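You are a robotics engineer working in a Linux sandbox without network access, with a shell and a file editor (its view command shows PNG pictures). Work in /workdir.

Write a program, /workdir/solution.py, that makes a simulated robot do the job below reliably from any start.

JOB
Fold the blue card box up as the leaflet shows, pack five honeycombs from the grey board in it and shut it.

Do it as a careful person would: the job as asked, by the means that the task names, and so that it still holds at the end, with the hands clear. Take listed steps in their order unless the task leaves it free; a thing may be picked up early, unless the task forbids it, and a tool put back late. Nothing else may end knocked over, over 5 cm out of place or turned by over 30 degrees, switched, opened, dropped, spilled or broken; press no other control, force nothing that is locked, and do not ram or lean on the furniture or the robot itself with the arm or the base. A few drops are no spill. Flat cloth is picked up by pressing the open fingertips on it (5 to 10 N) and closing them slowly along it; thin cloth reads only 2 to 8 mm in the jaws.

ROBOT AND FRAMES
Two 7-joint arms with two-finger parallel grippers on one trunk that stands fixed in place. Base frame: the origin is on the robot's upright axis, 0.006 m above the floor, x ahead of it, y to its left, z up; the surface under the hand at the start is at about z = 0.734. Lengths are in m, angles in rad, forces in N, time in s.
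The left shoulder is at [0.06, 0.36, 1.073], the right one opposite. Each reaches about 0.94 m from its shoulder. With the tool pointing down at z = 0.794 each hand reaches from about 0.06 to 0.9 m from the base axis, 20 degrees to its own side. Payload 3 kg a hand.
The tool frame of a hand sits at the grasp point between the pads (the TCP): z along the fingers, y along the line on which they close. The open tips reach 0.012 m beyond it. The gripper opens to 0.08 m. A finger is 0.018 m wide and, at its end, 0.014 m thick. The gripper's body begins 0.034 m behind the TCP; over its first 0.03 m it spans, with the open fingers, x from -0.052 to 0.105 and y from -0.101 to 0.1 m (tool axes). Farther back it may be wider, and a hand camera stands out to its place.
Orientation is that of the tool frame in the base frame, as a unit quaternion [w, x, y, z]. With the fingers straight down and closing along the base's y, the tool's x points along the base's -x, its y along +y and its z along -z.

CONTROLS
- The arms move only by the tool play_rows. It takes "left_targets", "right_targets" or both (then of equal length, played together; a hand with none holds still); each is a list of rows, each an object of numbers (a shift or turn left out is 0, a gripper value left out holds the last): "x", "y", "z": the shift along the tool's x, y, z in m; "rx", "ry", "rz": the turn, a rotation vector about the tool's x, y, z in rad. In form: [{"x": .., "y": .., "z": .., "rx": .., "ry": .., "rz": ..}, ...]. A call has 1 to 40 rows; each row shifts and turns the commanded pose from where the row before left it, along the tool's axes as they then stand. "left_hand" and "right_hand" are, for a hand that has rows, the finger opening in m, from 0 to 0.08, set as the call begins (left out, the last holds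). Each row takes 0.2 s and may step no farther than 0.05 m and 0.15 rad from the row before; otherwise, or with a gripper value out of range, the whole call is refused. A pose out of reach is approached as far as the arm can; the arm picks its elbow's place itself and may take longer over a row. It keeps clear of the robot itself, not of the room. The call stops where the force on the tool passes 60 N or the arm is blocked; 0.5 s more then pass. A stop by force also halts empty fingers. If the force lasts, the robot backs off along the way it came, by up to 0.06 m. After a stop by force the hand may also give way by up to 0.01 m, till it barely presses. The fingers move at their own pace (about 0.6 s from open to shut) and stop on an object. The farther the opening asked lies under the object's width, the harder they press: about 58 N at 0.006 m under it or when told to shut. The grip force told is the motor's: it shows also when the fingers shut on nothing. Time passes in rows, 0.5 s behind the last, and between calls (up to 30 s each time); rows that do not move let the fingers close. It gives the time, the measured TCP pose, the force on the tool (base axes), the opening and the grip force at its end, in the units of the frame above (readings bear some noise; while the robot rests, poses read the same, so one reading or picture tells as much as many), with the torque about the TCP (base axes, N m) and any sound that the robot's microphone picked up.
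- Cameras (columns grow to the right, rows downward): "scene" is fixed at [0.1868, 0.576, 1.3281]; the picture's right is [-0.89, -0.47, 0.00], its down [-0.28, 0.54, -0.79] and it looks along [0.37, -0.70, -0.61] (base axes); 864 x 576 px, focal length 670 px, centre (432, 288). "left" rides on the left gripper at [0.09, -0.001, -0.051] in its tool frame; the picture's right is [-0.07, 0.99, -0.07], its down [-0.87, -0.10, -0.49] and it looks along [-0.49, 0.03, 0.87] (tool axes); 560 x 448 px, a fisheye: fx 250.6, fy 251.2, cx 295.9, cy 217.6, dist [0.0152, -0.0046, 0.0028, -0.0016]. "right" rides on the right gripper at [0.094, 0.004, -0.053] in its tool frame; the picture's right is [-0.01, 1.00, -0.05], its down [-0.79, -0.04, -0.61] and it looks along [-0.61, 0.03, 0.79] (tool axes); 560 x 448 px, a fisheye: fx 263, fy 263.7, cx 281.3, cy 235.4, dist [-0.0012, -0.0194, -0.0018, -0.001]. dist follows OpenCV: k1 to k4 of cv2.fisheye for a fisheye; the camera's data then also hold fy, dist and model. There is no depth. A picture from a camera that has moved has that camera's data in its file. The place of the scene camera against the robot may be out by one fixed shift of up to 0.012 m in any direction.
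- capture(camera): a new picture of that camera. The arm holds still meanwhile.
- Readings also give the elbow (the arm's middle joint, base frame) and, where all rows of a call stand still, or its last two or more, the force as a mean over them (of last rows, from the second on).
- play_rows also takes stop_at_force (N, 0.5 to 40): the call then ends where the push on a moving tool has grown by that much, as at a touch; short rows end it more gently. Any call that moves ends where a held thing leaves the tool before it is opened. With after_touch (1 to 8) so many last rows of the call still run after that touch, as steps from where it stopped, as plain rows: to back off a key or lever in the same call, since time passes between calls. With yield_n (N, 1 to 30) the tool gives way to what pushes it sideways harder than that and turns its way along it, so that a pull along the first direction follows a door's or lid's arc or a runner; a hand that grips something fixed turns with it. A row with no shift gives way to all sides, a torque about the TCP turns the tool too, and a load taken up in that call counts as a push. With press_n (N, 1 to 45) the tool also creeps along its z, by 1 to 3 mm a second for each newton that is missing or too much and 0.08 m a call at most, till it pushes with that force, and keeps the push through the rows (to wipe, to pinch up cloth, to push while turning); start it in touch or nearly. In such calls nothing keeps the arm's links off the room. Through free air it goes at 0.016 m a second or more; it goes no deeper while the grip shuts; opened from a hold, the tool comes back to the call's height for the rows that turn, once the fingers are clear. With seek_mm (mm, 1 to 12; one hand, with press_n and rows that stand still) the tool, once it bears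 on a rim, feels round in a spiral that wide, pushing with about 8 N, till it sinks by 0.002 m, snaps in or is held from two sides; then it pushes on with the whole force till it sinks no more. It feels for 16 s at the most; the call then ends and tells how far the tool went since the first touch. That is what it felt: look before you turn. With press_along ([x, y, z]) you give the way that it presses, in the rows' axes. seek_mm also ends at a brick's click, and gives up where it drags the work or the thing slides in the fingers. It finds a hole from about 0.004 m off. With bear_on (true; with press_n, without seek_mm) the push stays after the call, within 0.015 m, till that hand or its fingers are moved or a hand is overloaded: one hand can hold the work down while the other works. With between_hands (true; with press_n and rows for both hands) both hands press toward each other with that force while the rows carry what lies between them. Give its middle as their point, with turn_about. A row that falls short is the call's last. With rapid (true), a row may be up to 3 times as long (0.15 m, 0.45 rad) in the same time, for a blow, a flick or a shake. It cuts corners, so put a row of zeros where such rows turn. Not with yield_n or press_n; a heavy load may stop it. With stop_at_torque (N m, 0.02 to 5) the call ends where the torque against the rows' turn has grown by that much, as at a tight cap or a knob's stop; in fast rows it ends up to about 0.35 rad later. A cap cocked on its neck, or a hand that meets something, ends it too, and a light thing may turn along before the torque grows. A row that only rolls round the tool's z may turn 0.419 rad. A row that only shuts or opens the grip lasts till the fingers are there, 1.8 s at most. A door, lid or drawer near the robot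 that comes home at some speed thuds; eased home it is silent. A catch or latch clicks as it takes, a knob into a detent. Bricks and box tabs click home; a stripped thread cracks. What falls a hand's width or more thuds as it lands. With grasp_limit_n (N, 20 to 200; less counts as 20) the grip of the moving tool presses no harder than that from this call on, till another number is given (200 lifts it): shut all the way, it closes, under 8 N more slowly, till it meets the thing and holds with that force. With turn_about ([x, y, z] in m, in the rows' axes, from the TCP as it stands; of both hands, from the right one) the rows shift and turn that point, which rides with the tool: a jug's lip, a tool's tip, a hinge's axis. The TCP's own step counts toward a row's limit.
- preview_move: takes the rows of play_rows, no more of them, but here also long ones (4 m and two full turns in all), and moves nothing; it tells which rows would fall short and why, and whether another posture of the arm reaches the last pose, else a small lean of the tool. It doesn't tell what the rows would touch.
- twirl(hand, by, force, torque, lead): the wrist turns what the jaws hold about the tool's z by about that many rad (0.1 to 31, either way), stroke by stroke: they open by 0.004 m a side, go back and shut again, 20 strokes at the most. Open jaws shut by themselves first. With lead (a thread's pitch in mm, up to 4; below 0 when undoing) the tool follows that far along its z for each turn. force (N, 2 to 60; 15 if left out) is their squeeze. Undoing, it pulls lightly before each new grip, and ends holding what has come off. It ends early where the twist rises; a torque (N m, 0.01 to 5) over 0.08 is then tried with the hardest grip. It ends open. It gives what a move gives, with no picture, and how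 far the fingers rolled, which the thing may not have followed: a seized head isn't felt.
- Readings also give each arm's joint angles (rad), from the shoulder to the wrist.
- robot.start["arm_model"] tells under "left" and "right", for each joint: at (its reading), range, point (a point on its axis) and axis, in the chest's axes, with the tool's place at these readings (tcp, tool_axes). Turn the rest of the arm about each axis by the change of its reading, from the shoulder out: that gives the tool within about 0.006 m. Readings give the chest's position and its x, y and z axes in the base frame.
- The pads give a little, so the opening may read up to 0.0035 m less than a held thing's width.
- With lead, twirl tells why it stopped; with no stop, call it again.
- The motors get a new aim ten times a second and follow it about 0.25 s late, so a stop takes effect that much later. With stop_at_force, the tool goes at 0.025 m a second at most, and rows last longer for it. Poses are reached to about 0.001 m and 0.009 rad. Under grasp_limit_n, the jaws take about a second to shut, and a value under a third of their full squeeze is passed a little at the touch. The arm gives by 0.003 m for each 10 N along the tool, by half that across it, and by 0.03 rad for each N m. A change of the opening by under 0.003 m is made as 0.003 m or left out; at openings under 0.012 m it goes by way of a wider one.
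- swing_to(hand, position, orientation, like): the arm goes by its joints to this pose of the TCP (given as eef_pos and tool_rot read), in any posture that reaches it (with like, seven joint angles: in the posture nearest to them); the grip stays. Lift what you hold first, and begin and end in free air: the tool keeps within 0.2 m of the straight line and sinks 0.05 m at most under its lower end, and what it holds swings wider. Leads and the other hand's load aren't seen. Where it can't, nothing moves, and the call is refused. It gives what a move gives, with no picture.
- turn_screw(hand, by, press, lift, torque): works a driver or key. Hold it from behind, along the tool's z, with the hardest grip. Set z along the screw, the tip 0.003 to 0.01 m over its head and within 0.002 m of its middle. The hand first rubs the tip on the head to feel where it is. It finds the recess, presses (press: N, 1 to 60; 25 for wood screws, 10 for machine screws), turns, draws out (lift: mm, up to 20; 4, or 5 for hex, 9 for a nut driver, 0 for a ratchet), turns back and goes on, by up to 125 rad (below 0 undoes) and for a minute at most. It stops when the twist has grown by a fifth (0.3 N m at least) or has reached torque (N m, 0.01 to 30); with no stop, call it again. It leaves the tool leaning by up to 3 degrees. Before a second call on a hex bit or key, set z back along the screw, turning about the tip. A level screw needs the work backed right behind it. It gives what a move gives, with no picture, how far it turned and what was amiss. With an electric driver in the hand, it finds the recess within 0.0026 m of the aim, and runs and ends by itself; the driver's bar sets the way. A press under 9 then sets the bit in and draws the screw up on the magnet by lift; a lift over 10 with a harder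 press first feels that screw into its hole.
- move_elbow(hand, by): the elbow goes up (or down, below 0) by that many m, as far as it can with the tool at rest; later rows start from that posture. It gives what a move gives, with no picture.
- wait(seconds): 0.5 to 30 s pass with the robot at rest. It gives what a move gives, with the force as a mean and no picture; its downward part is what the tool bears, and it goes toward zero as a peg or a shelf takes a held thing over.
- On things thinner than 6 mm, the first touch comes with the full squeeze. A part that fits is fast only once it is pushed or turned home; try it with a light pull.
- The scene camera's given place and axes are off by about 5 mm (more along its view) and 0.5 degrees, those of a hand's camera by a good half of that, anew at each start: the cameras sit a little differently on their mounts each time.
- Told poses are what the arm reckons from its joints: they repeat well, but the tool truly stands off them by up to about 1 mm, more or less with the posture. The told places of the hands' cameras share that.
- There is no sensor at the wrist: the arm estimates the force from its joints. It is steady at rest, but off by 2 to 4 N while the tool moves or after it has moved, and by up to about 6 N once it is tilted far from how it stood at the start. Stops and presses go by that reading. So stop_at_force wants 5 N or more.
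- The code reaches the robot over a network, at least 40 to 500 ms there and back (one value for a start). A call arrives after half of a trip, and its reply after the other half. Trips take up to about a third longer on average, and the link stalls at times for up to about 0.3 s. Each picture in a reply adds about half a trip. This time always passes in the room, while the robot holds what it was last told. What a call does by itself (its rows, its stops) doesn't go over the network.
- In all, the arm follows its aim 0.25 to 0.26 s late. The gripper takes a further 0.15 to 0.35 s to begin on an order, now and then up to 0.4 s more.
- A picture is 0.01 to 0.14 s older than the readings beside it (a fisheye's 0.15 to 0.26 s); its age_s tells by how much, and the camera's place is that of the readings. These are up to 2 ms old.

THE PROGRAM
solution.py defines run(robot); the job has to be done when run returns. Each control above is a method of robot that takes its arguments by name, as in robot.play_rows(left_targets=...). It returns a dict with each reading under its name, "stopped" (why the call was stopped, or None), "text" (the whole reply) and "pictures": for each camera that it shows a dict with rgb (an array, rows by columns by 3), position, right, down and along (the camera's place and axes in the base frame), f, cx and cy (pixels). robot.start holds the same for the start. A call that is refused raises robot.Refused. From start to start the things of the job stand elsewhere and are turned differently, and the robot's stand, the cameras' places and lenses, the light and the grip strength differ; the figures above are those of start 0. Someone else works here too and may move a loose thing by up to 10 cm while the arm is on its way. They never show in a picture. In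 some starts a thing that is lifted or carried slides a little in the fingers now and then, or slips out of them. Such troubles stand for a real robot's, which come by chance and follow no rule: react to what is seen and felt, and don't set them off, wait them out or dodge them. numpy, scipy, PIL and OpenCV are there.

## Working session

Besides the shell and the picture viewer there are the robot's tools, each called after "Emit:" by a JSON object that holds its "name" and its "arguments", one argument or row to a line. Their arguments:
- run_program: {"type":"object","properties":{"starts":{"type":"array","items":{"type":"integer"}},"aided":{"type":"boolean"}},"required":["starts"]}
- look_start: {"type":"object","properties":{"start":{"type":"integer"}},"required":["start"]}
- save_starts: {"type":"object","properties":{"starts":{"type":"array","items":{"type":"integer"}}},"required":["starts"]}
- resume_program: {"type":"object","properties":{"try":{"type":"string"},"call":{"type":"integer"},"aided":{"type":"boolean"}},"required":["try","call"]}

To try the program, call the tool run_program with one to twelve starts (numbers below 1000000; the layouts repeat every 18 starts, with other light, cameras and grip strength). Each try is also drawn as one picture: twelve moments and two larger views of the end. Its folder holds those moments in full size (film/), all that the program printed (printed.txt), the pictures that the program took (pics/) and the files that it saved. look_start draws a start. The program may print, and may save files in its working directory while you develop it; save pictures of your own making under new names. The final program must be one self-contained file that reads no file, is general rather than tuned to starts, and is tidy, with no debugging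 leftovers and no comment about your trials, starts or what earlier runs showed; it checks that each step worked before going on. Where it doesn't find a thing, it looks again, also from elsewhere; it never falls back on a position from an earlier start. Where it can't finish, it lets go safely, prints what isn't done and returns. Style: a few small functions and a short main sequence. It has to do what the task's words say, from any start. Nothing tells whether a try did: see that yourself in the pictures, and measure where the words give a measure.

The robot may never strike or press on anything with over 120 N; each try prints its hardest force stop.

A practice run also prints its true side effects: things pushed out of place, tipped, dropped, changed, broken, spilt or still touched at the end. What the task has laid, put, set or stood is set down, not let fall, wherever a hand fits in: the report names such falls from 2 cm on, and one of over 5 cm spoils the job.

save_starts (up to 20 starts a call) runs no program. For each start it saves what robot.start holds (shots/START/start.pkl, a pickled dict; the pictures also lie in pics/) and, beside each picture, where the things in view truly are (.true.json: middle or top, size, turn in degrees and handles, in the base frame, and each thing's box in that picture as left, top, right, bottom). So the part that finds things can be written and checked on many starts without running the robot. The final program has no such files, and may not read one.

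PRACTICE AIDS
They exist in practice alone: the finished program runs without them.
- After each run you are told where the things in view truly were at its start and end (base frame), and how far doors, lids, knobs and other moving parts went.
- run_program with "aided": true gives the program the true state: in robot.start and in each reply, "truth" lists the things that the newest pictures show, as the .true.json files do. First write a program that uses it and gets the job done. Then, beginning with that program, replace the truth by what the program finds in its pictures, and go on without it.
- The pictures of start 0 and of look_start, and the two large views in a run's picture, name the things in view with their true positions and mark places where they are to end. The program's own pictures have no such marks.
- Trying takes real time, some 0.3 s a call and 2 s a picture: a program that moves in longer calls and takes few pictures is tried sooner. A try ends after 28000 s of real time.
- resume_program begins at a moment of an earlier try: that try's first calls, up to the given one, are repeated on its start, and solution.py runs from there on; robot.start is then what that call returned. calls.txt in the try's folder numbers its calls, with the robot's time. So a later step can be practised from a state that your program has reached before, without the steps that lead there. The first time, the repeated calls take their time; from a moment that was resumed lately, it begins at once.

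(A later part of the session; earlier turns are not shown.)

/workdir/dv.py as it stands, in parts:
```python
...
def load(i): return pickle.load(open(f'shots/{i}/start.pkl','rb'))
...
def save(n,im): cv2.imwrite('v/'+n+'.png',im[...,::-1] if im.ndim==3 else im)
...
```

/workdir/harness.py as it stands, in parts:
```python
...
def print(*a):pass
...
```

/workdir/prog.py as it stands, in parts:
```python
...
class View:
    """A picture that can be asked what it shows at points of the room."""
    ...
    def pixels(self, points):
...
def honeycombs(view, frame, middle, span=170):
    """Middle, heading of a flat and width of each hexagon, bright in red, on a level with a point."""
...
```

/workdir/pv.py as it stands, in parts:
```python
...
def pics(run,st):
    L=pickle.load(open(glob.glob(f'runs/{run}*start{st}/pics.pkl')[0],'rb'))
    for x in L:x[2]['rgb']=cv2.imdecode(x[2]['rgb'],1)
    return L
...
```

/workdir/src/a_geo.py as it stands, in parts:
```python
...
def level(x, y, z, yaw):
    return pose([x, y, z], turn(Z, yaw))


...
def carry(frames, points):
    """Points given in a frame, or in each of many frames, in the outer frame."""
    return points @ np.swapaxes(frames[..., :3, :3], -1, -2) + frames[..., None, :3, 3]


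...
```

```bash
cd /workdir && cat src/d_fold.py src/e_pack.py
```

```text
# ---------------------------------------------------------------- folding

def feel_edge(bot, hand, edge, out, width=0):
    """Set a fingertip on the table against the card's edge; return the offset from its pose."""
    outside = pose(9 * out) @ edge
    bot.move(hand, [pose(90 * Z) @ outside, pose(45 * Z) @ outside], width=width)
    bot.ease(hand, pose(8 * Z) @ outside, limit=8)
    offset = bot.touch(hand) * Z
    if offset[2] > 2.2:
        raise Stuck("the finger came down on the card, not beside it")
    bot.move(hand, [pose(offset) @ outside, pose(offset - 5 * out) @ edge], 3)
    beyond = (bot.tip(hand, 0 * Z) - edge[:3, 3]) @ out
    return offset + out * beyond * (beyond > -4)


def crease(bot, hand, name, root, angle, cameras, seconds=7):
    """Lift a panel by its edge and bend it to an angle; it springs back by about 40 %."""
    away, outline = PANELS[name][2:]
    out, root, first = heading(away), np.r_[root, 0.0], int(bot.folds.get(name, 0))
    depth = max((outline - root[:2]) @ out[:2])
    flank = np.array([0, 14 * np.sign(heading(cameras[0] + 90) @ out), 12])
    pusher = flank if cameras[0] == cameras[1] else np.array(HEEL)

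    def arc(a, bite=4.5):
        share, radius = np.interp(a, [65, 105], [0, 1]), depth - np.interp(a, [50, 85], [bite, 9])
        return tool(root + radius * heading(a) @ [out, Z, Z], np.interp(share, [0, 1], cameras),
                    np.interp(a, [10, 50], [0, 14]), away, flank + share * (pusher - flank))

    if first < 20:
        first, root = 0, root + feel_edge(bot, hand, arc(0, 0), out)
    else:
        bot.move(hand, [pose(20 * out + z * Z) @ arc(first) for z in (70, 35)], width=0)
        bot.ease(hand, pose(20 * out) @ arc(first), limit=8)
    bot.ease(hand, [arc(a) for a in range(angle, first - 1, -5)][::-1])
    bot.wait(seconds)
    bot.move(hand, [arc(a) for a in range(angle, 59, -15)] + [pose(15 * out + 50 * Z) @ arc(60)], 12)


def fold_side(bot, hand):
    s = SIGN[hand]
    crease(bot, hand, f"{hand} side", (81.5 * s, -45 * s), 150, (180 + 90 * s, 270 + 90 * s))


def fold_ears(bot, hand):
    """Sweep the two ears at this hand's end of the box in with the pads of the open fingers."""
    end = -SIGN[hand]
    for s in -end, end:
        def push(u, v, z=11):
            return tool([s * (u - 38), end * v, z], 90 * end, 10, point=HEEL)

        bot.move(hand, [push(122, 105, 95), push(122, 105, 60)], width=76)
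        bot.ease(hand, push(122, 105), limit=8)
        sweep = [push(*[84, 73.3] + 46 * heading(90 + a)[:2]) for a in range(-30, 91, 10)]
        bot.ease(hand, sweep + [push(38, 45)] * 15, limit=25)
        bot.move(hand, [push(38, 100), push(38, 105, 70)], 15)


def fold_back_ears(bot):
    """These must end clear of the back wall's crease, so each is also squeezed toward its side."""
    fold_ears(bot, LEFT)
    for s in 1, -1:
        def astride(u, v, z=10):
            return tool([s * u, v, z], 90, 10, point=HEEL)

        bot.move(LEFT, [astride(78, 105, 70), astride(78, 105, 30)], width=42)
        bot.ease(LEFT, [astride(78, 105), astride(78, 42)], limit=20)
        bot.move(LEFT, [astride(74, 42)] * 35, 1, width=20)
        bot.play({LEFT: astride(74, 95)}, 8, 25)
        bot.move(LEFT, [astride(74, 95), astride(74, 100, 70)], 15)


def fold_front(bot):
    """Raise the front wall, crease its top onto the ears, and tuck the inner wall in behind them."""
    flank, pad = (0, -30.5, 12), (0, -16.5, 12)

    def hand(v, z, lean, point, tilt=10):
        return pose([15, v, z] + offset, turn([0, 1, 0], tilt) @ tool(Z, 0, lean, 270)[:3, :3], point)

    def lift(a, bite=0):
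        v, z, _ = heading(a) * (np.interp(a, [0, 15, 65, 92], [91.5, 92, 91, 84]) - bite)
        share = np.interp(a, [5, 50], [0, 1])
        return hand(-76.5 - v, z, 20 * share, flank, 10 * share)

    def roll(a):
        v, z, _ = heading(a) * np.interp(a, [0, 90], [43, 36])
        return hand(v - 73, z + 48, 20, flank)

    def astride(*widths):
        for width in widths:
            bot.move(RIGHT, [hand(-78, min(43, 60 - width / 2), 30, (0, width / 2, 12))] * 2, 5, width)

    offset = 0 * Z
    if "inner" in bot.folds:  # creased already, but sprung open
        bot.move(RIGHT, [hand(-125, z, 30, (0, 30, 12)) for z in (90, 60)], width=60)
        bot.ease(RIGHT, [hand(v, 30, 30, (0, 30, 12)) for v in (-125, -79)])
        astride(50, 41, 33)
    else:
        offset = feel_edge(bot, RIGHT, lift(0, -3.3), heading(270), 33)
        bot.move(RIGHT, [lift(0), lift(10), lift(5), lift(3, -9), lift(0, -9), lift(0)], 3)
        bot.ease(RIGHT, [lift(a) for a in range(5, 91, 5)] + [roll(a) for a in range(75, 29, -15)])
        astride(33, 26, 20, 14)
        bot.relax(RIGHT, bot.press(RIGHT, 35, 7))
        if bot.tip(RIGHT)[2] < 35:
            raise Stuck("the front wall slipped off the finger")
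        bot.folds.update(top=88, inner=92)
        astride(14, 23, 33)
    tuck = (-54, 58, 25), (-50, 42, 20), (-49, 31, 10), (-48.5, 23, 0), (-48.5, 14, 0)
    bot.ease(RIGHT, [hand(*mark, pad) for mark in tuck] + [hand(-49.5, 4, 0, pad, 0)], 2, limit=30)
    latch(bot, offset)


def latch(bot, offset):
    """Pinch the inner wall's foot over the slots, draw it down into them, and feel if it stays."""
    def pad(v, z):
        return tool([15, v, z] + offset, 0, point=(0, -10.5, 12))

    for width, v, z, rows in (27, -66, 5, 2), (20, -70, 6, 2), (0, -73.5, 8, 30):
        bot.move(RIGHT, [tool([15, v, z] + offset, 0)] * rows, width=width)
    for push in 0, 2, 4:
        for v, z, step in (-77 - push, 15, 1.5), (-77 - push, 4 - push, 0.6), (-63, 7, 2):
            bot.play({RIGHT: pad(v, z)}, step, 21)
        if bot.heard.count("click") > 1:
            break
    bot.move(RIGHT, [pad(-62, 12), pad(-62, 65)], 10)
    bot.move(RIGHT, [tool([15, -66, 65] + offset, 0)] * 4, width=0)
    bot.touch(RIGHT, 30, 25)


def fold_wing(bot, side):
    crease(bot, LEFT, f"{side} wing", (77.2 * SIGN[side], 236), 155, (90, 90))


def tilt_flap(bot):
    """Lift the flap just so far that the lid can be taken by it."""
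    crease(bot, LEFT, "flap", (0, 264.5), 65, (180, 180), 2)


def fold_flap(bot):
    crease(bot, LEFT, "flap", (0, 264.5), 155, (180, 90))


def fold_back(bot, lean, last):
    """Draw the lid up by its flap, which bends the back wall's crease only; let go at angle last."""
    def arc(a, radius=189.5):
        v, z, _ = radius * heading(a)
        return tool([50, 76.5 + v, 1.5 + z], 180, lean + 0.3 * a, 270, (0, 0, 19 - lean / 3))

    over = pose([0, -0.8 * lean, 0]) @ arc(0, 188)
    bot.move(LEFT, [pose(90 * Z) @ over, pose(45 * Z) @ over], width=50 + lean)
    bot.ease(LEFT, over, limit=8)
    bot.move(LEFT, arc(0, 188), 4)
    bot.move(LEFT, [arc(0, 188)] * 5, width=0)
    if not 1 < bot.width(LEFT) < 6:
        raise Stuck("the flap isn't between the fingers")
    bot.move(LEFT, [arc(a) for a in range(2, 87, 4)], 8)
    bot.wait(6 if last else 0.5)
    bot.move(LEFT, [arc(a) for a in range(last, 86, 6)][::-1], 20)
    bot.move(LEFT, [arc(last)] * 4, width=50 + lean)
    bot.move(LEFT, [pose([0, 15 - last / 2, 45]) @ arc(last), tool([0, 200, 230], 180)], 15)


# ---------------------------------------------------------------- packing and shutting

SLOTS = np.array([(0, 2, 0), (-29, 38, 0), (29, 38, 0), (-29, -34, 0), (29, -34, 0)], float)


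def peer(bot, spot, height):
    """The honeycombs that the right hand's camera sees from straight above a spot."""
    posts = [tool(spot + height * Z, camera, -15, point=EYE) for camera in range(340, 180, -30)]
    bot.move(RIGHT, max(posts, key=lambda post: min(slack(RIGHT, bot.frame @ post), 25)), 40)
    bot.settle(RIGHT)
    return honeycombs(bot.see(RIGHT)[0], bot.frame, spot)


def best_grasp(bot, comb, others):
    """The room beside the fingers, the camera's heading and the lean for the best pair of flats."""
    middle, flat, width = comb
    walls = edges(bot.folds)[0]
    things = [(point, 12) for point in walls[walls[:, 2] > 20]]
    things += [(other, size * 0.55) for other, _, size in others if np.linalg.norm(other - middle) > 15]

    def worth(camera, lean):
        room = min(max(abs((point - middle) @ heading(camera + 90)) - width / 2 - 14,
                       abs((point - middle) @ heading(camera)) - 9) - size for point, size in things)
        reach = slack(RIGHT, bot.frame @ tool(middle + 40 * Z, camera, lean))
        return min(room, 15) + min(reach, 0) / 3 - abs(lean) / 10 - abs(camera - 250) / 100

    cameras = 150 + (flat - 60) % 60 + np.array([0, 60, 120])
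    return max((worth(*choice), *choice) for choice in product(cameras, (0, -9, -18)))


def move_comb(bot, comb, others, slot):
    """Take a honeycomb by two flats and set it down in a slot, or back if that isn't free."""
    middle, _, width = comb
    room, camera, lean = best_grasp(bot, comb, others)
    bot.move(RIGHT, [tool(middle + z * Z, camera, lean) for z in (90, 58)], width=width + np.clip(room, 8, 14))
    foot = bot.touch(RIGHT)
    if foot > 27:
        raise Stuck("the fingers came down on something")
    grip = tool(middle + (foot + 5) * Z, camera, lean)
    bot.move(RIGHT, grip, 5)
    bot.move(RIGHT, [grip] * 7, width=0, grasp_limit_n=25)
    for spot, facing, floor in (slot, 270, 3), (middle, camera, foot):
        bot.move(RIGHT, [bot.shifted(RIGHT, (62 - bot.tip(RIGHT)[2]) * Z),
                         tool(spot + 62 * Z, facing, lean)], 20)
        if bot.width(RIGHT) < 12:
            raise Stuck("no honeycomb is between the fingers")
        if bot.touch(RIGHT) < floor + 14:
            break
    bot.move(RIGHT, [bot.shifted(RIGHT, 0.5 * Z)] * 4, width=bot.width(RIGHT) + 7)
    bot.move(RIGHT, bot.shifted(RIGHT, 60 * Z), 15)


def pack(bot):
    """Look at the tray and fill one more of its slots. Returns whether all five were in already."""
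    bot.release()
    bot.look()
    inside = [comb for comb in peer(bot, 21 * Z, 170) if max(abs(comb[0])) < 75]
    if len(inside) >= 5:
        return True
    board = carry(bot.local(np.eye(4)), bot.table.board)[0] * [1, 1, 0]
    loose = [comb for comb in peer(bot, board + 36 * Z, 200) if max(abs(comb[0])) > 85]
    if not loose:
        raise Stuck("no honeycomb is in view")
    spot = max(loose, key=lambda comb: best_grasp(bot, comb, loose))[0]
    near = peer(bot, spot + 36 * Z, 140) or loose
    slot = max(SLOTS, key=lambda slot: min([42] + [np.linalg.norm(c[0] - slot) for c in inside]))
    move_comb(bot, min(near, key=lambda comb: np.linalg.norm(comb[0] - spot)), near, slot)


def shut(bot):
    """The left hand rolls the lid over with its palm; the right backs the box, then tucks the flap."""
    def back(v, z, lean):
        return tool([0, v, z], 180, lean, 90, (0, -14, 12))

    def front(v, z):
        return tool([0, v, z], 270, 15, point=HEEL)

    def flap(a):
        return front(*[-54, 104.7] - 28 * heading(a - 3)[:2])

    bot.move(LEFT, [back(340, 200, 5), back(340, 50, 12)], width=0)
    bot.ease(LEFT, back(340, 8, 12), limit=8)
    bot.move(RIGHT, [front(-90, 110), front(-90, 60)], width=0, grasp_limit_n=200)
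    bot.ease(RIGHT, [front(-90, 36), front(-79, 36)], limit=8)
    bot.ease(LEFT, [back(305, 8, 12), back(250, 30, 25), back(170, 80, 30), back(110, 85, 30),
                    back(85, 70, 30), back(79, 40, 30), back(79, 39, 21), back(79, 37, 12)], limit=15)
    bot.move(RIGHT, [front(-125, 36), front(-120, 100)], 15)
    bot.ease(LEFT, back(79, 31, 0), limit=15)
    bot.ease(RIGHT, [pose([0, -10, 0]) @ flap(35), *map(flap, (45, 60, 75, 90))], limit=15)
    if bot.play({LEFT: [back(79, 31, -6), back(79, 31, -12)],
                 RIGHT: [front(-61.5, 63), front(-66, 55)]}, 3, stop_at_force=15):
        raise Stuck("the flap doesn't go in behind the front wall")
    bot.move(RIGHT, [front(-100, 60), front(-160, 100)], 15)
    bot.ease(LEFT, back(84, 31, -20), 2, limit=15)
    bot.move(LEFT, [back(90, 45, -10), back(150, 120, 0)], 15)
    bot.move(RIGHT, [tool([0, -52, 100], 270), tool([0, -52, 75], 270)])
    bot.ease(RIGHT, tool([0, -52, 48], 270), 3, limit=15)
    bot.wait(6)
```

```bash
cd /workdir && cat src/f_main.py; ls src; cat src/z_dev.py 2>/dev/null
```

```text
# ---------------------------------------------------------------- the job

# Stations: where the arms work best, and the points of the box frame that their work needs.
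FOR_TRAY = {"ideal": (540, 130, 0, -40), "yaws": range(-50, -29, 5),
            "fingers": [(-160, 45), (160, -45), (0, -190), (0, -225), (-82, -77), (125, -135)],
            "palms": [(-240, 45), (190, 125)],
            "wrists": [(LEFT, -185, 45), (LEFT, 70, 160), (RIGHT, 185, -45), (RIGHT, -70, -160),
                       (RIGHT, 35, -245)]}
FOR_LID = {"ideal": (535, 80, 0, -10), "yaws": range(-20, 6, 5),
           "fingers": [(-148, 236), (148, 236), (0, 330), (-82, -77)],
           "palms": [(-235, 236), (235, 236), (0, 450)],
           "wrists": [(LEFT, -165, 236), (LEFT, 165, 236), (LEFT, 0, 400), (RIGHT, -18, 88)]}

# Holds: which hand pins the card, how, with how many N and how wide open.
LEFT_ON_FLOOR = LEFT, tool([-34, 46, 3], 135, 11), 33, 34
RIGHT_ON_FLOOR = RIGHT, tool([34, -46, 3], 315, 11), 33, 34
ON_LID = RIGHT, tool([0, 153, 3], 270, 18, 255), 42, 26
IN_TRAY = RIGHT, tool([-38, -42, 3], 270, 4), 30, 20

# Folds: station, hold, the move with its arguments, and the angles that it leaves.
FOLDS = [
    (FOR_TRAY, LEFT_ON_FLOOR, (fold_side, RIGHT), {"right side": 85}),
    (FOR_TRAY, RIGHT_ON_FLOOR, (fold_side, LEFT), {"left side": 85}),
    (FOR_TRAY, RIGHT_ON_FLOOR, (fold_back_ears,), {"left back ear": 90, "right back ear": 90}),
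    (FOR_TRAY, LEFT_ON_FLOOR, (fold_ears, RIGHT), {"left front ear": 76, "right front ear": 76}),
    (FOR_TRAY, LEFT_ON_FLOOR, (fold_front,), {"front": 90}),
    (FOR_LID, ON_LID, (tilt_flap,), {"flap": 35}),
    (FOR_LID, IN_TRAY, (fold_back, -22, 0), {"back": 9, "flap": 30}),
    (FOR_LID, ON_LID, (fold_wing, LEFT), {"left wing": 90}),
    (FOR_LID, ON_LID, (fold_wing, RIGHT), {"right wing": 90}),
    (FOR_LID, ON_LID, (fold_flap,), {"flap": 92}),
    (FOR_LID, IN_TRAY, (fold_back, 0, 52), {"back": 38, "flap": 54})]
SHUT = FOR_LID, None, (shut,), {"back": 88, "lid": 92, "flap": 88, "left wing": 90, "right wing": 90}


def gauge(bot, angles):
    """Read creases' angles from the pictures; where they can't be seen, the given ones count."""
    bot.withdraw()
    views = bot.see("scene", *(hand for hand in HANDS if hand not in bot.holds))
    bot.folds.update(angles)
    for name, angle in angles.items():
        bot.folds[name] = max(range(angle % 3, max(angle, 60) + 1, 3), key=lambda a: sum(
            view.covers(bot.frame, {**bot.folds, name: a}) for view in views) - 8 * abs(a - angle))
    return all(bot.folds[name] > angle - 25 for name, angle in angles.items())


def fold(bot, station, hold, action, angles):
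    """Make one fold and tell whether it took."""
    secure(bot, station, hold)
    try:
        action[0](bot, *action[1:])
    except Stuck:
        bot.let_go()
        gauge(bot, angles)
        raise
    return gauge(bot, angles)


def persist(bot, tries, step, *args):
    """Repeat a step till it tells that it has worked, letting go after each mishap."""
    for _ in range(tries):
        try:
            if step(bot, *args):
                return
        except Stuck as trouble:
            print("Mishap:", trouble)
            bot.let_go()
    raise Stuck(f"no success in {tries} tries")


def run(robot):
    bot = Bot(robot)
    steps = [("find the box", 1, survey), ("lay it ready", 3, calibrate),
             *(("fold the " + " and ".join(step[3]), 4, fold, *step) for step in FOLDS),
             ("pack the honeycombs", 15, pack), ("shut the box", 4, fold, *SHUT)]
    try:
        while steps:
            persist(bot, *steps[0][1:])
            del steps[0]
        print("The box is folded, packed and shut.")
    except (Stuck, robot.Refused) as trouble:
        print(f"Not done ({trouble}):", "; ".join(step[0] for step in steps))
        with suppress(Stuck, robot.Refused):
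            bot.let_go()
a_geo.py
b_see.py
c_bot.py
d_fold.py
e_pack.py
f_main.py
```

```bash
cd /workdir && cat harness.py && cat sm.py && cat pv.py && cat t28.py && cat ed.py
```

```text
# ---- dev harness
import sys,pickle,glob,time,traceback
sys.path.insert(0,'/workdir');import kin
from lib import SH
np.set_printoptions(precision=1,suppress=True,linewidth=200)
OUT=[];TRACE=[];PICS=[]
def say(*a): OUT.append(' '.join(map(str,a)));open('dev.txt','w').write('\n'.join(OUT)+'\n')
class Spy:
    def __init__(s,robot):
        s.r=robot;s.start=robot.start;s.Refused=robot.Refused;s.n=0;s.T={};s.bot=None;s.low=(999,);s.last=robot.start;s.note(robot.start)
        s.arms={h:kin.Arm(pickle.load(open('/workdir/shots/11/start.pkl','rb')),h) for h in HANDS}
    def note(s,r):
        s.fresh={}
        for t in r.get('truth') or []:
            if t['name'].startswith('blue'):s.T[t['name'][14:]]=s.fresh[t['name'][14:]]=t
    def angles(s,T=None): return {SH[k]:round(t['now']) for k,t in (s.T if T is None else T).items() if 'now' in t}
    def err(s):
        if '' not in s.T:return ''
        t=s.T[''];return s.bot.local(pose(np.array(t['centre'])*1000-1.5*Z))[:3,3],round(float((t['yaw']-s.bot.place[3]+180)%360-180),1)
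    def __getattr__(s,name):
        def call(**k):
            r=getattr(s.r,name)(**k);s.n+=1;s.note(r)
            st=[f'{f.name}:{f.lineno}' for f in traceback.extract_stack() if f.name not in('call','play','move','ease','run','fold','persist','<lambda>','wrap','<listcomp>') and 'solution' in f.filename]
            if name=='capture':
                p=dict(r['pictures'][k['camera']]);p['rgb']=cv2.imencode('.png',p['rgb'])[1];PICS.append((s.n,k['camera'],p,s.bot.place.copy(),dict(s.bot.folds),dict(s.bot.mounts),dict(s.T),[t for t in r.get('truth') or [] if t['name']=='honeycomb']));return r
            s.last=r;c=kin.clearance(s.arms,{h:r[h+'_joint angles'] for h in HANDS});s.low=min(s.low,(*c,s.n))
            ex={k:v for k,v in r.items() if not any(w in k for w in('eef','tool_rot','ft_force','torque','width','gripper_force','joint','elbow','chest','text','truth','pictures','stopped','mean force','still press','so far')) and k!='t'}
            if r['stopped'] and 'as much as was asked' not in r['stopped']:ex['stopped']=r['stopped'][:130]
            if ex:say('  !',s.n,st[-1],str(ex)[:260])
            s.bot.told=r;R=s.bot.frame[:3,:3]
            TRACE.append(dict(n=s.n,t=r['t'],st=st,A=s.angles(s.fresh),err=s.err(),stop=bool(r['stopped']),hands=[h for h in HANDS if h+'_targets' in k],tip={h:s.bot.tip(h) for h in HANDS},F={h:R.T@r[h+'_ft_force'] for h in HANDS},W={h:r[h+'_width']*1000 for h in HANDS},dev={h:R.T@(s.bot.measured(h)-s.bot.aims[h])[:3,3] for h in HANDS},q={h:r[h+'_joint angles'] for h in HANDS},c=c,combs=[(s.bot.local(pose(np.array(t['centre'])*1000))[:3,3],t['yaw']-s.bot.place[3],t['tilt']) for t in r.get('truth') or [] if t['name']=='honeycomb']))
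            return r
        return call
def logged(name,fmt):
    f=globals()[name]
    def wrap(*a,**k):
        try:r=f(*a,**k)
        except Stuck as e:say('  X',name,a[0].robot.n,str(e)[:60],[f'{f.name}:{f.lineno}' for f in traceback.extract_tb(e.__traceback__) if f.name not in('wrap','fold','move','ease','play')]);raise
        m=fmt(r,*a)
        if m:say('  ',name,m)
        return r
    globals()[name]=wrap
for n in 'slide','drag':logged(n,lambda r,b,g:f'{b.robot.n} to {b.place.round()} err {b.robot.err()[0]} {b.robot.err()[1]}')
logged('gauge',lambda r,b,g:'' if max(abs(b.folds[k]-g[k]) for k in g)<10 else f'{r} {b.robot.n} {[b.folds[k] for k in g]}')
logged('secure',lambda r,b,*a:'' if np.abs(b.robot.err()[0][:2]).max()<2.2 else f'{b.robot.n} {b.robot.err()[0]} {b.robot.err()[1]}')
for n in 'fold','pack','calibrate':logged(n,lambda *a:'')
def print(*a):pass
STAGES=[('survey',survey),('slide',lambda b:0),('calib',lambda b:persist(b,3,calibrate))]+[(list(s[3])[0],lambda b,s=s:persist(b,4,fold,*s)) for s in FOLDS]+[('pack',lambda b:persist(b,15,pack)),('shut',lambda b:persist(b,4,fold,*SHUT))]
def run(robot):
    spy=Spy(robot);bot=spy.bot=Bot(spy)
    if FIRST:
        S=[pickle.load(open(f,'rb')) for f in glob.glob(f'/workdir/runs/{RUN}*/state{FIRST}.pkl')];s=min(S,key=lambda s:min(abs(s['t']-robot.start['t']),5)*4+np.linalg.norm(s['p']-bot.aims[LEFT]))
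        bot.place,bot.folds,bot.holds,spy.T,spy.n=s['place'],s['folds'],s['holds'],s['T'],s['n'];bot.mounts.update(s['mounts']);bot.table=Table.__new__(Table);bot.table.__dict__=s['table']
    try:
        for i,(name,f) in list(enumerate(STAGES))[FIRST:LAST+1]:
            old=spy.angles();spy.low=(999,)
            try:f(bot)
            finally:say(i,name,'call',spy.n,'t',round(spy.last['t']),'err',*spy.err(),' '.join(f'{k}={v}' for k,v in spy.angles().items() if abs(v-old.get(k,0))>1),'clr',*spy.low)
            pickle.dump(dict(t=spy.last['t'],p=bot.aims[LEFT],n=spy.n,place=bot.place,folds=bot.folds,holds=bot.holds,mounts=bot.mounts,T=spy.T,table=bot.table.__dict__),open(f'state{i+1}.pkl','wb'))
    except Exception as e:
        say('FAILED',repr(e)[:75],[f'{f.name}:{f.lineno}' for f in traceback.extract_tb(e.__traceback__)][1:]);print(OUT[-1][:30]);bot.see('scene',*HANDS)
    finally:pickle.dump(TRACE,open('trace.pkl','wb'));pickle.dump(PICS,open('pics.pkl','wb'))
import sys,glob,re
for d in sorted(glob.glob(f'runs/{sys.argv[1]}_*')):
    st=int(d.split('start')[1]);print('==',st,'layout',st%18);low=(999,'');ang={};worst=0
    for l in open(d+'/dev.txt'):
        l=l.rstrip()
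        if l[0].isdigit():
            m=re.search(r'clr (-?\d+)(.*)',l);low=min(low,(int(m[1]),m[2]+' st'+l.split()[0]));ang.update(re.findall(r'(\w+)=(-?\d+)',l));last=l.split('err')[0]
        elif 'held thing' in l and 'latch' in l or "'click, click'" in l and 'latch' in l: pass
        elif l.startswith('   slide') or l.startswith('   drag'):
            e=re.search(r'err \[(.*)\]',l)[1].split()
            if max(abs(float(x)) for x in e)>6:print(l)
        elif l.startswith('   secure'):
            e=re.search(r'\[(.*)\]',l)[1].split()
            if max(abs(float(x)) for x in e[:2])>3.5:print(l)
        else:print(re.sub(r"stopped in row \d+ |\{'stopped': '|; the comm.*|\(the readings.*",'',l)[:170])
    print('  ',last,'clr',*low,' '.join(f'{k}={v}' for k,v in ang.items() if not 85<=int(v)<=95))
import pickle,cv2,glob,sys,numpy as np
from dv import grid,save,load
import prog as P
np.set_printoptions(precision=1,suppress=True,linewidth=220)
def pics(run,st):
    L=pickle.load(open(glob.glob(f'runs/{run}*start{st}/pics.pkl')[0],'rb'))
    for x in L:x[2]['rgb']=cv2.imdecode(x[2]['rgb'],1)
    return L
def trace(run,st):return pickle.load(open(glob.glob(f'runs/{run}*start{st}/trace.pkl')[0],'rb'))
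def layers(rgb):
    c,_,w=P.colours(rgb);return np.dstack([w*255,np.maximum(-c,0)*150+w*160+np.maximum(c,0)*120,np.maximum(c,0)*255]).astype(np.uint8)
def rs(im,w=320,h=240):return cv2.resize(im,(w,h),interpolation=cv2.INTER_AREA)
def show(run,st,a=0,b=9999):
    old={};le=0
    for r in trace(run,st):
        if a<=r['n']<=b:
            print(r['n'],round(r['t']),r['st'][-1],'S'*r['stop'],*[f"{h[0]} {r['tip'][h]} F{r['F'][h].round().astype(int)} w{r['W'][h]:.0f}" for h in r['hands']],' '.join(f'{k}={v}' for k,v in r['A'].items() if abs(v-old.get(k,0))>1),*(('e',*r['err']) if r['err'] and np.linalg.norm(r['err'][0]-le)>1.5 else ''));le=r['err'][0] if r['err'] and np.linalg.norm(r['err'][0]-le)>1.5 else le
            old.update({k:v for k,v in r['A'].items() if abs(v-old.get(k,0))>1})
if __name__=='__main__':show(sys.argv[1],*map(int,sys.argv[2:]))
import pv,kin,pickle,sys,numpy as np,collections
S=pickle.load(open('shots/11/start.pkl','rb'));arms={h:kin.Arm(S,h) for h in('left','right')}
D=collections.defaultdict(list)
for st in map(int,sys.argv[2:]):
  for r in pv.trace(sys.argv[1],st):
    if r['c'][0]<50:
        c=kin.clearance(arms,r['q'])
        if c[0]<14:h=(r['hands'] or ['left'])[0];D[' '.join(r['st'][-2:])].append((c[0],st,*c[1:],r['F'][h].round().astype(int).tolist()))
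for k,v in D.items():print(k,len(v),*sorted(v)[:2])
import glob
def sub(a,b):
    fs=[f for f in sorted(glob.glob('/workdir/src/*.py')) if a in open(f).read()]
    assert len(fs)==1 and open(fs[0]).read().count(a)==1,(a[:60],fs)
    s=open(fs[0]).read();open(fs[0],'w').write(s.replace(a,b))
def func(name,new):
    "replace a top-level def/class or a method"
    import re
    for f in sorted(glob.glob('/workdir/src/*.py')):
        s=open(f).read();m=re.search(r'^( *)(def|class) '+name+r'\b.*\n(?:(?:\1 +.*)?\n)*',s,re.M)
        if m:
            old=m.group(0).rstrip('\n');t=s.replace(old,new.strip('\n'));open(f,'w').write(re.sub(r'\n{4,}','\n\n\n',t));return
    raise KeyError(name)
```

```bash
cd /workdir && cat kin.py && cat ff.py && ls runs | tail -12 && ls runs/058_start37
```

```text
import numpy as np
from scipy.spatial.transform import Rotation as Rot
def skew(a): return np.array([[0,-a[2],a[1]],[a[2],0,-a[0]],[-a[1],a[0],0]])
class Arm:
    def __init__(s,start,h):
        s.h=h;m=start['arm_model'][h];c=np.array(start['chest position'])*1000
        s.q0=np.array(m['at']);s.lim=np.array(m['range']);s.p=np.array(m['point'])*1000+c
        s.a=np.array(m['axis']);s.a/=np.linalg.norm(s.a,axis=1)[:,None];s.K=[skew(a) for a in s.a]
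        s.tcp=np.array(m['tcp'])*1000+c;s.R=Rot.from_matrix(np.array(m['tool_axes']).T).as_matrix()
    def fk(s,q):
        R=np.eye(3);t=np.zeros(3);P=[];A=[]
        for i in range(7):
            P.append(R@s.p[i]+t);A.append(R@s.a[i]);d=q[i]-s.q0[i];K=s.K[i]
            R=R@(np.eye(3)+np.sin(d)*K+(1-np.cos(d))*K@K);t=P[-1]-R@s.p[i]
        T=np.eye(4);T[:3,:3]=R@s.R;T[:3,3]=R@s.tcp+t
        return T,np.array(P),np.array(A)
    def ik(s,T,q,n=15):
        q=np.array(q,float)
        for _ in range(n):
            F,P,A=s.fk(q);e=np.r_[(T[:3,3]-F[:3,3])/1000,.3*Rot.from_matrix(T[:3,:3]@F[:3,:3].T).as_rotvec()]
            if np.linalg.norm(e)<1e-4:break
            J=np.vstack([np.cross(A,F[:3,3]-P).T/1000,.3*A.T])
            for _ in range(2):
                d=J.T@np.linalg.solve(J@J.T+1e-4*np.eye(6),e)
                J[:,((q+d<s.lim[:,0])|(q+d>s.lim[:,1]))]=0
            q=np.clip(q+d*min(1,.3/max(abs(d).max(),1e-9)),*s.lim.T)
        return q,np.linalg.norm(e)*1000
    def balls(s,q):
        T,P,A=s.fk(q);w=P[4];y=A[5]*(-1 if s.h=='left' else 1);f=A[4]*np.sign(A[4]@(w-P[3]));t=lambda *p:(T@np.r_[p,1])[:3]
        C=[('upper',P[1],P[2],62),('elbow',P[3]-55*A[3],P[3]+55*A[3],60),('fore',w-384*f,w-215*f,58),('plate',w-190*f+55*y,w+90*y,38),('wrist',w-10*y,w+85*y,52),
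           ('l6',w,t(0,0,-207),48),('l7',t(0,0,-250),t(0,0,-135),47),('bump',t(0,0,-125),t(0,62,-125),34),('hand',t(0,-74,-88),t(0,74,-88),33),('palm',t(0,-82,-55),t(0,82,-55),22),
           ('cam',t(30,0,-90),t(102,0,-62),24),('fing',t(0,-8,-25),t(0,8,-25),18),('tip',t(0,-5,1),t(0,5,1),11)]
        C+=[('edge',t(x,-90,z),t(x,90,z),12) for x in(-20,20) for z in(-50,-66,-82)]
        B=[];N=[]
        for n,a,b,r in C:
            for k in np.linspace(0,1,int(np.linalg.norm(a-b)/(.5*r))+2):B.append(np.r_[a+(b-a)*k,r]);N.append(n)
        return np.array(B),N
def clearance(arms,qs):
    (A,na),(B,nb)=[arms[h].balls(qs[h]) for h in ('left','right')]
    D=np.linalg.norm(A[:,None,:3]-B[None,:,:3],axis=2)-A[:,None,3]-B[None,:,3]
    i,j=np.unravel_index(D.argmin(),D.shape);return round(D[i,j]),na[i],nb[j]
import sys,pv
for a in sys.argv[1:]:
    run,st=a.split(':');T=pv.trace(run,int(st));print('==',a)
    for r in T:
        if any(s.startswith('fold_front') for s in r['st']) and not any('feel_edge' in s for s in r['st']):
            A=r['A'];print(r['n'],r['st'][-1][-9:],'S' if r['stop'] else ' ',r['tip']['right'][1:],r['F']['right'][1:].round().astype(int),int(r['W']['right']),*[f'{k}={A.get(k)}' for k in('FW','WT','IW','LFE','RFE','LS','RS')])
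052_start8
053_start8
054_start8
055_start8
056_start8
057_start8
058_start36
058_start37
058_start39
058_start40
058_start41
058_start45
calls.txt
dev.txt
film
film.png
pics
pics.pkl
printed.txt
solution.py
state1.pkl
state10.pkl
state11.pkl
state12.pkl
state13.pkl
state14.pkl
state2.pkl
state3.pkl
state4.pkl
state5.pkl
state6.pkl
state7.pkl
state8.pkl
state9.pkl
trace.pkl
```

```bash
cd /workdir && python sm.py 058 && cat dv.py && python - <<'E'
import pv,numpy as np
L=pv.pics('058',37)
print([(x[0],x[1]) for x in L[-16:]])
E
```

```text
== 36 layout 0
   secure 246 [-5.6  3.2 12.2] -1.1
   secure 270 [-0.2  6.2 -0.8] 0.6
  X pack 353 no honeycomb is between the fingers ['pack:802', 'move_comb:781']
   15 shut call 420 t 1109  clr 11  l7 hand 159 st7 
== 37 layout 1
  X pack 357 no honeycomb is in view ['pack:798']
  X pack 365 no honeycomb is in view ['pack:798']
  X pack 373 no honeycomb is in view ['pack:798']
  X pack 381 no honeycomb is in view ['pack:798']
  X pack 389 no honeycomb is in view ['pack:798']
  X pack 397 no honeycomb is in view ['pack:798']
  X pack 405 no honeycomb is in view ['pack:798']
  X pack 413 no honeycomb is in view ['pack:798']
  X pack 421 no honeycomb is in view ['pack:798']
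  X pack 429 no honeycomb is in view ['pack:798']
  X pack 437 no honeycomb is in view ['pack:798']
FAILED Stuck('no success in 15 tries') ['<lambda>:968', 'persist:903']
   14 pack call 438 t 1027  clr 11  l7 hand 159 st7 FLAP=55 BW=38
== 39 layout 3
  ! 111 relax:389 (right hand): the force on the tool passed its limit at 60 N 
  X fold 111 (right hand): the force on the tool passed  ['let_go:412', 'release:401', 'relax:389']
  X fold 171 (right hand): the force on the tool change ['fold_ears:628']
  X fold 227 the front wall slipped off the finger ['fold_front:678']
   gauge False 258 [54]
  X fold 258 (right hand): the force on the tool change ['fold_front:682']
  ! 272 fold_front:682 (right hand): the held thing left the tool
  X fold 296 the right hand found nothing under it ['fold_front:683', 'latch:700', 'touch:367']
  X drag 304 the side wall isn't between the fingers ['drag:551']
  X secure 304 the side wall isn't between the fingers ['secure:564', 'drag:551']
  X fold 304 the side wall isn't between the fingers ['secure:564', 'drag:551']
FAILED Stuck('no success in 4 tries') ['<lambda>:968', 'persist:903']
   7 front call 305 t 800  clr 12  l7 hand 287 st7 RFE=80 RS=69 LFE=80 LS=70 FW=39 WT=12 IW=-38 LID=2
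== 40 layout 4
  X fold 144 (right hand): the force on the tool change ['fold_ears:628']
   gauge True 228 [11]
  X drag 277 the side wall isn't between the fingers ['drag:551']
  X secure 277 the side wall isn't between the fingers ['secure:564', 'drag:551']
  X fold 277 the side wall isn't between the fingers ['secure:564', 'drag:551']
  ! 290 withdraw:421 {'left hand out of reach, approached as far as the arm can': 'row 3 (row 3: the arm would meet the other arm; short by 0.013 m and 0.0 rad)'}
  X secure 290 left hand out of reach, approached as far as the arm can ['secure:563', 'release:403', 'withdraw:421']
  X fold 290 left hand out of reach, approached as far as the arm can ['secure:563', 'release:403', 'withdraw:421']
  ! 291 withdraw:421 {'left hand out of reach, approached as far as the arm can': 'row 2 (row 2: the arm would meet the other arm; short by 0.026 m and 0.0 rad)'}
FAILED Stuck('left hand out of reach, approached as far as the arm can') ['<lambda>:968', 'persist:902', 'let_go:412', 'release:403', 'withdraw:421', 'move:354']
   11 right wing call 291 t 705  clr -4  hand l7 290 st11 FLAP=31 BW=10
== 41 layout 5
   slide 21 to [550. 160. 735. -40.] err [-11.1   2.4  -0.3] -1.0
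   secure 264 [-0.   5.3  0.1] -0.3
   secure 378 [0.5 4.2 0.1] -0.5
   15 shut call 399 t 932  clr 10  l7 hand 160 st7 
== 45 layout 9
  X fold 104 (left hand): the force on the tool changed ['fold_back_ears:640']
  ! 125 relax:389 (right hand): the force on the tool passed its limit at 60 N 
  X fold 125 (right hand): the force on the tool passed  ['let_go:412', 'release:401', 'relax:389']
   gauge True 243 [47]
  ! 300 withdraw:421 {'left hand out of reach, approached as far as the arm can': 'row 3 (row 3: the arm would meet the other arm; short by 0.022 m and 0.0 rad)'}
  X secure 300 left hand out of reach, approached as far as the arm can ['secure:563', 'release:403', 'withdraw:421']
  X fold 300 left hand out of reach, approached as far as the arm can ['secure:563', 'release:403', 'withdraw:421']
  ! 301 withdraw:421 {'left hand out of reach, approached as far as the arm can': 'row 2 (row 2: the arm would meet the other arm; short by 0.027 m and 0.0 rad)'}
FAILED Stuck('left hand out of reach, approached as far as the arm can') ['<lambda>:968', 'persist:902', 'let_go:412', 'release:403', 'withdraw:421', 'move:354']
   12 flap call 301 t 810  clr 5  wrist l7 290 st11 FLAP=31 BW=8
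import json,numpy as np,pickle,cv2
def load(i): return pickle.load(open(f'shots/{i}/start.pkl','rb'))
def truth(i):
    T={}
    for c in ['scene','left','right']:
        for t in json.load(open(f'shots/{i}/pics/000_{c}.true.json'))['things']:
            T[(t['name'],tuple(t.get('centre',[0])))]=t
    return list(T.values())
def project(cam,P):
    P=np.asarray(P,float)
    q=(P-np.array(cam['position']))@np.array([cam['right'],cam['down'],cam['along']]).T
    if 'dist' in cam:
        r=np.hypot(q[...,0],q[...,1])+1e-12;th=np.arctan2(r,q[...,2]);k=cam['dist']
        s=th*(1+k[0]*th**2+k[1]*th**4+k[2]*th**6+k[3]*th**8)/r
    else: s=1/np.maximum(q[...,2],1e-6)
    return np.stack([cam['cx']+cam['f']*s*q[...,0],cam['cy']+cam.get('fy',cam['f'])*s*q[...,1]],-1)
def top(cam,x0,x1,y0,y1,z,res):
    X,Y=np.meshgrid(np.arange(x1,x0,-res),np.arange(y1,y0,-res),indexing='ij')
    uv=project(cam,np.stack([X,Y,X*0+z],-1)).astype(np.float32)
    return cv2.remap(np.asarray(cam['rgb']),uv[...,0],uv[...,1],cv2.INTER_LINEAR)
def save(n,im): cv2.imwrite('v/'+n+'.png',im[...,::-1] if im.ndim==3 else im)
def grid(ims,n):
    ims=list(ims)
    while len(ims)%n: ims.append(ims[0]*0)
    return np.vstack([np.hstack(ims[i:i+n]) for i in range(0,len(ims),n)])
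[(417, 'right'), (419, 'right'), (421, 'right'), (423, 'scene'), (424, 'left'), (425, 'right'), (427, 'right'), (429, 'right'), (431, 'scene'), (432, 'left'), (433, 'right'), (435, 'right'), (437, 'right'), (439, 'scene'), (440, 'left'), (441, 'right')]
```

View /workdir/runs/058_start37/film.png

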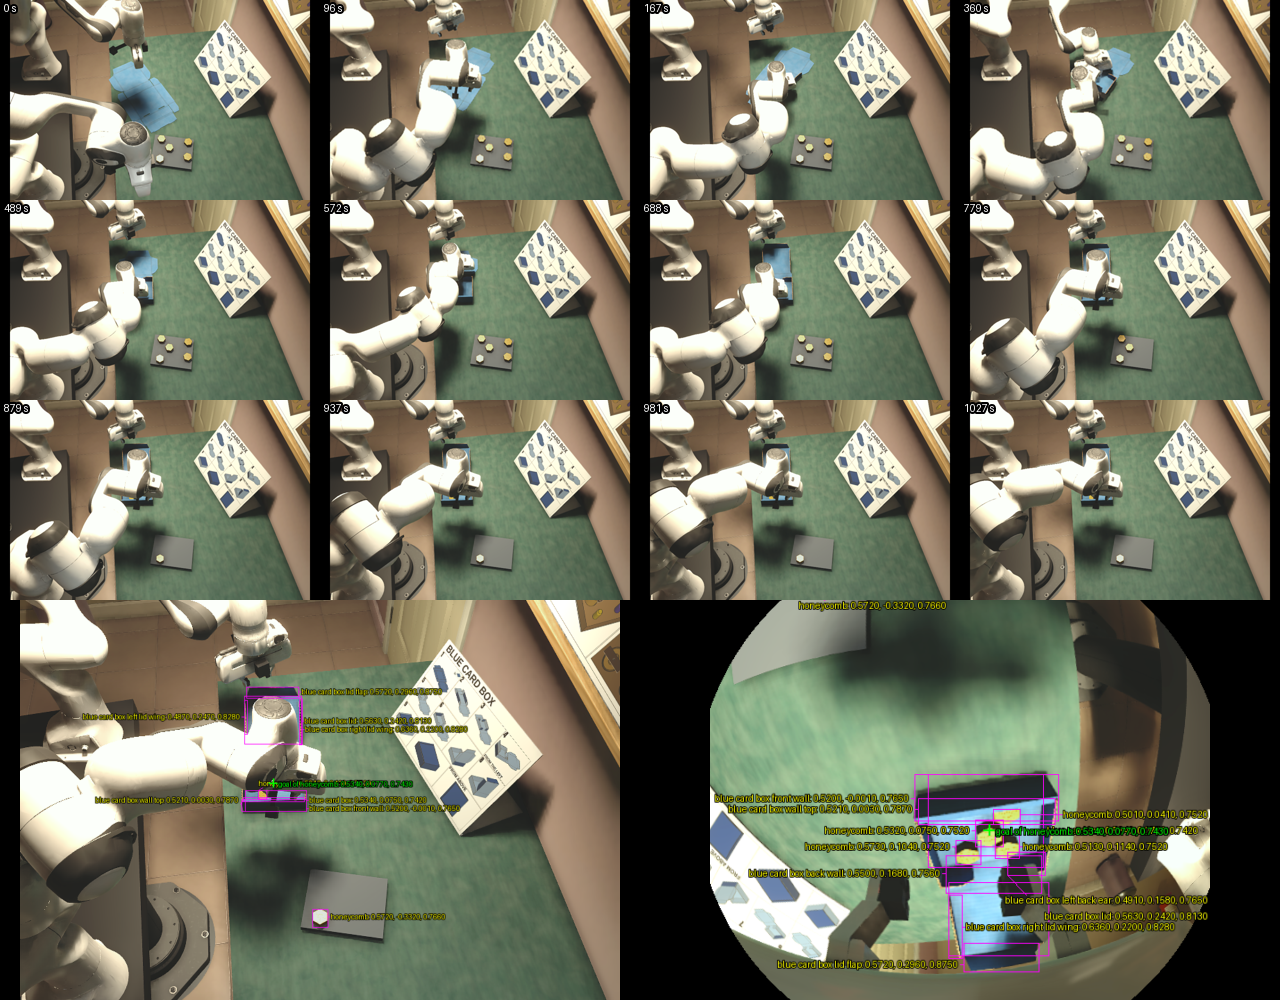

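```bash
cd /workdir && cat > t29.py <<'E'
import pv,numpy as np,pickle,prog as P
from dv import *
L=pv.pics('058',37)
S=pickle.load(open('runs/058_start37/state14.pkl','rb'))
print(S['table']['board'])
ims=[]
for x in L:
    if x[0] in (437,):
        n,name,p,place,folds,mounts,T,combs=x
        v=P.View(name,p,mounts);F=P.level(*place)
        board=P.carry(np.linalg.inv(F),S['table']['board'])[0]*[1,1,0]
        print(board,[P.carry(np.linalg.inv(F),np.array(c['centre'])*1000)[0] for c in combs],P.honeycombs(v,F,board+36*P.Z))
        px=v.pixels(np.array(combs[-1]['centre'])*1000)
        for c in combs:
            r,cc=v.pixels(np.array(c['centre'])*1000+10*P.Z).astype(int)
            if 0<=r<448 and 0<=cc<560:print(r,cc,p['rgb'][r-3:r+4,cc-3:cc+4].mean((0,1)))
        ims.append(p['rgb'])
save('a',ims[0])
E
python t29.py
```

```text
[ 675. -315.  737.]
[ 205.6 -363.3   -0. ] [array([-2.1, -3.6, 11. ]), array([-27.5,  31.6,  11. ]), array([33.3, 32. , 11. ]), array([-26.9, -42.4,  11. ]), array([ 107. , -397.7,   25. ])] []
364 92 [206.9 225.  130.1]
375 89 [189.5 205.7 124.9]
349 65 [206.  230.6 144.8]
374 118 [120.2 167.2 189.1]
216 349 [95.8 77.4 22. ]
```

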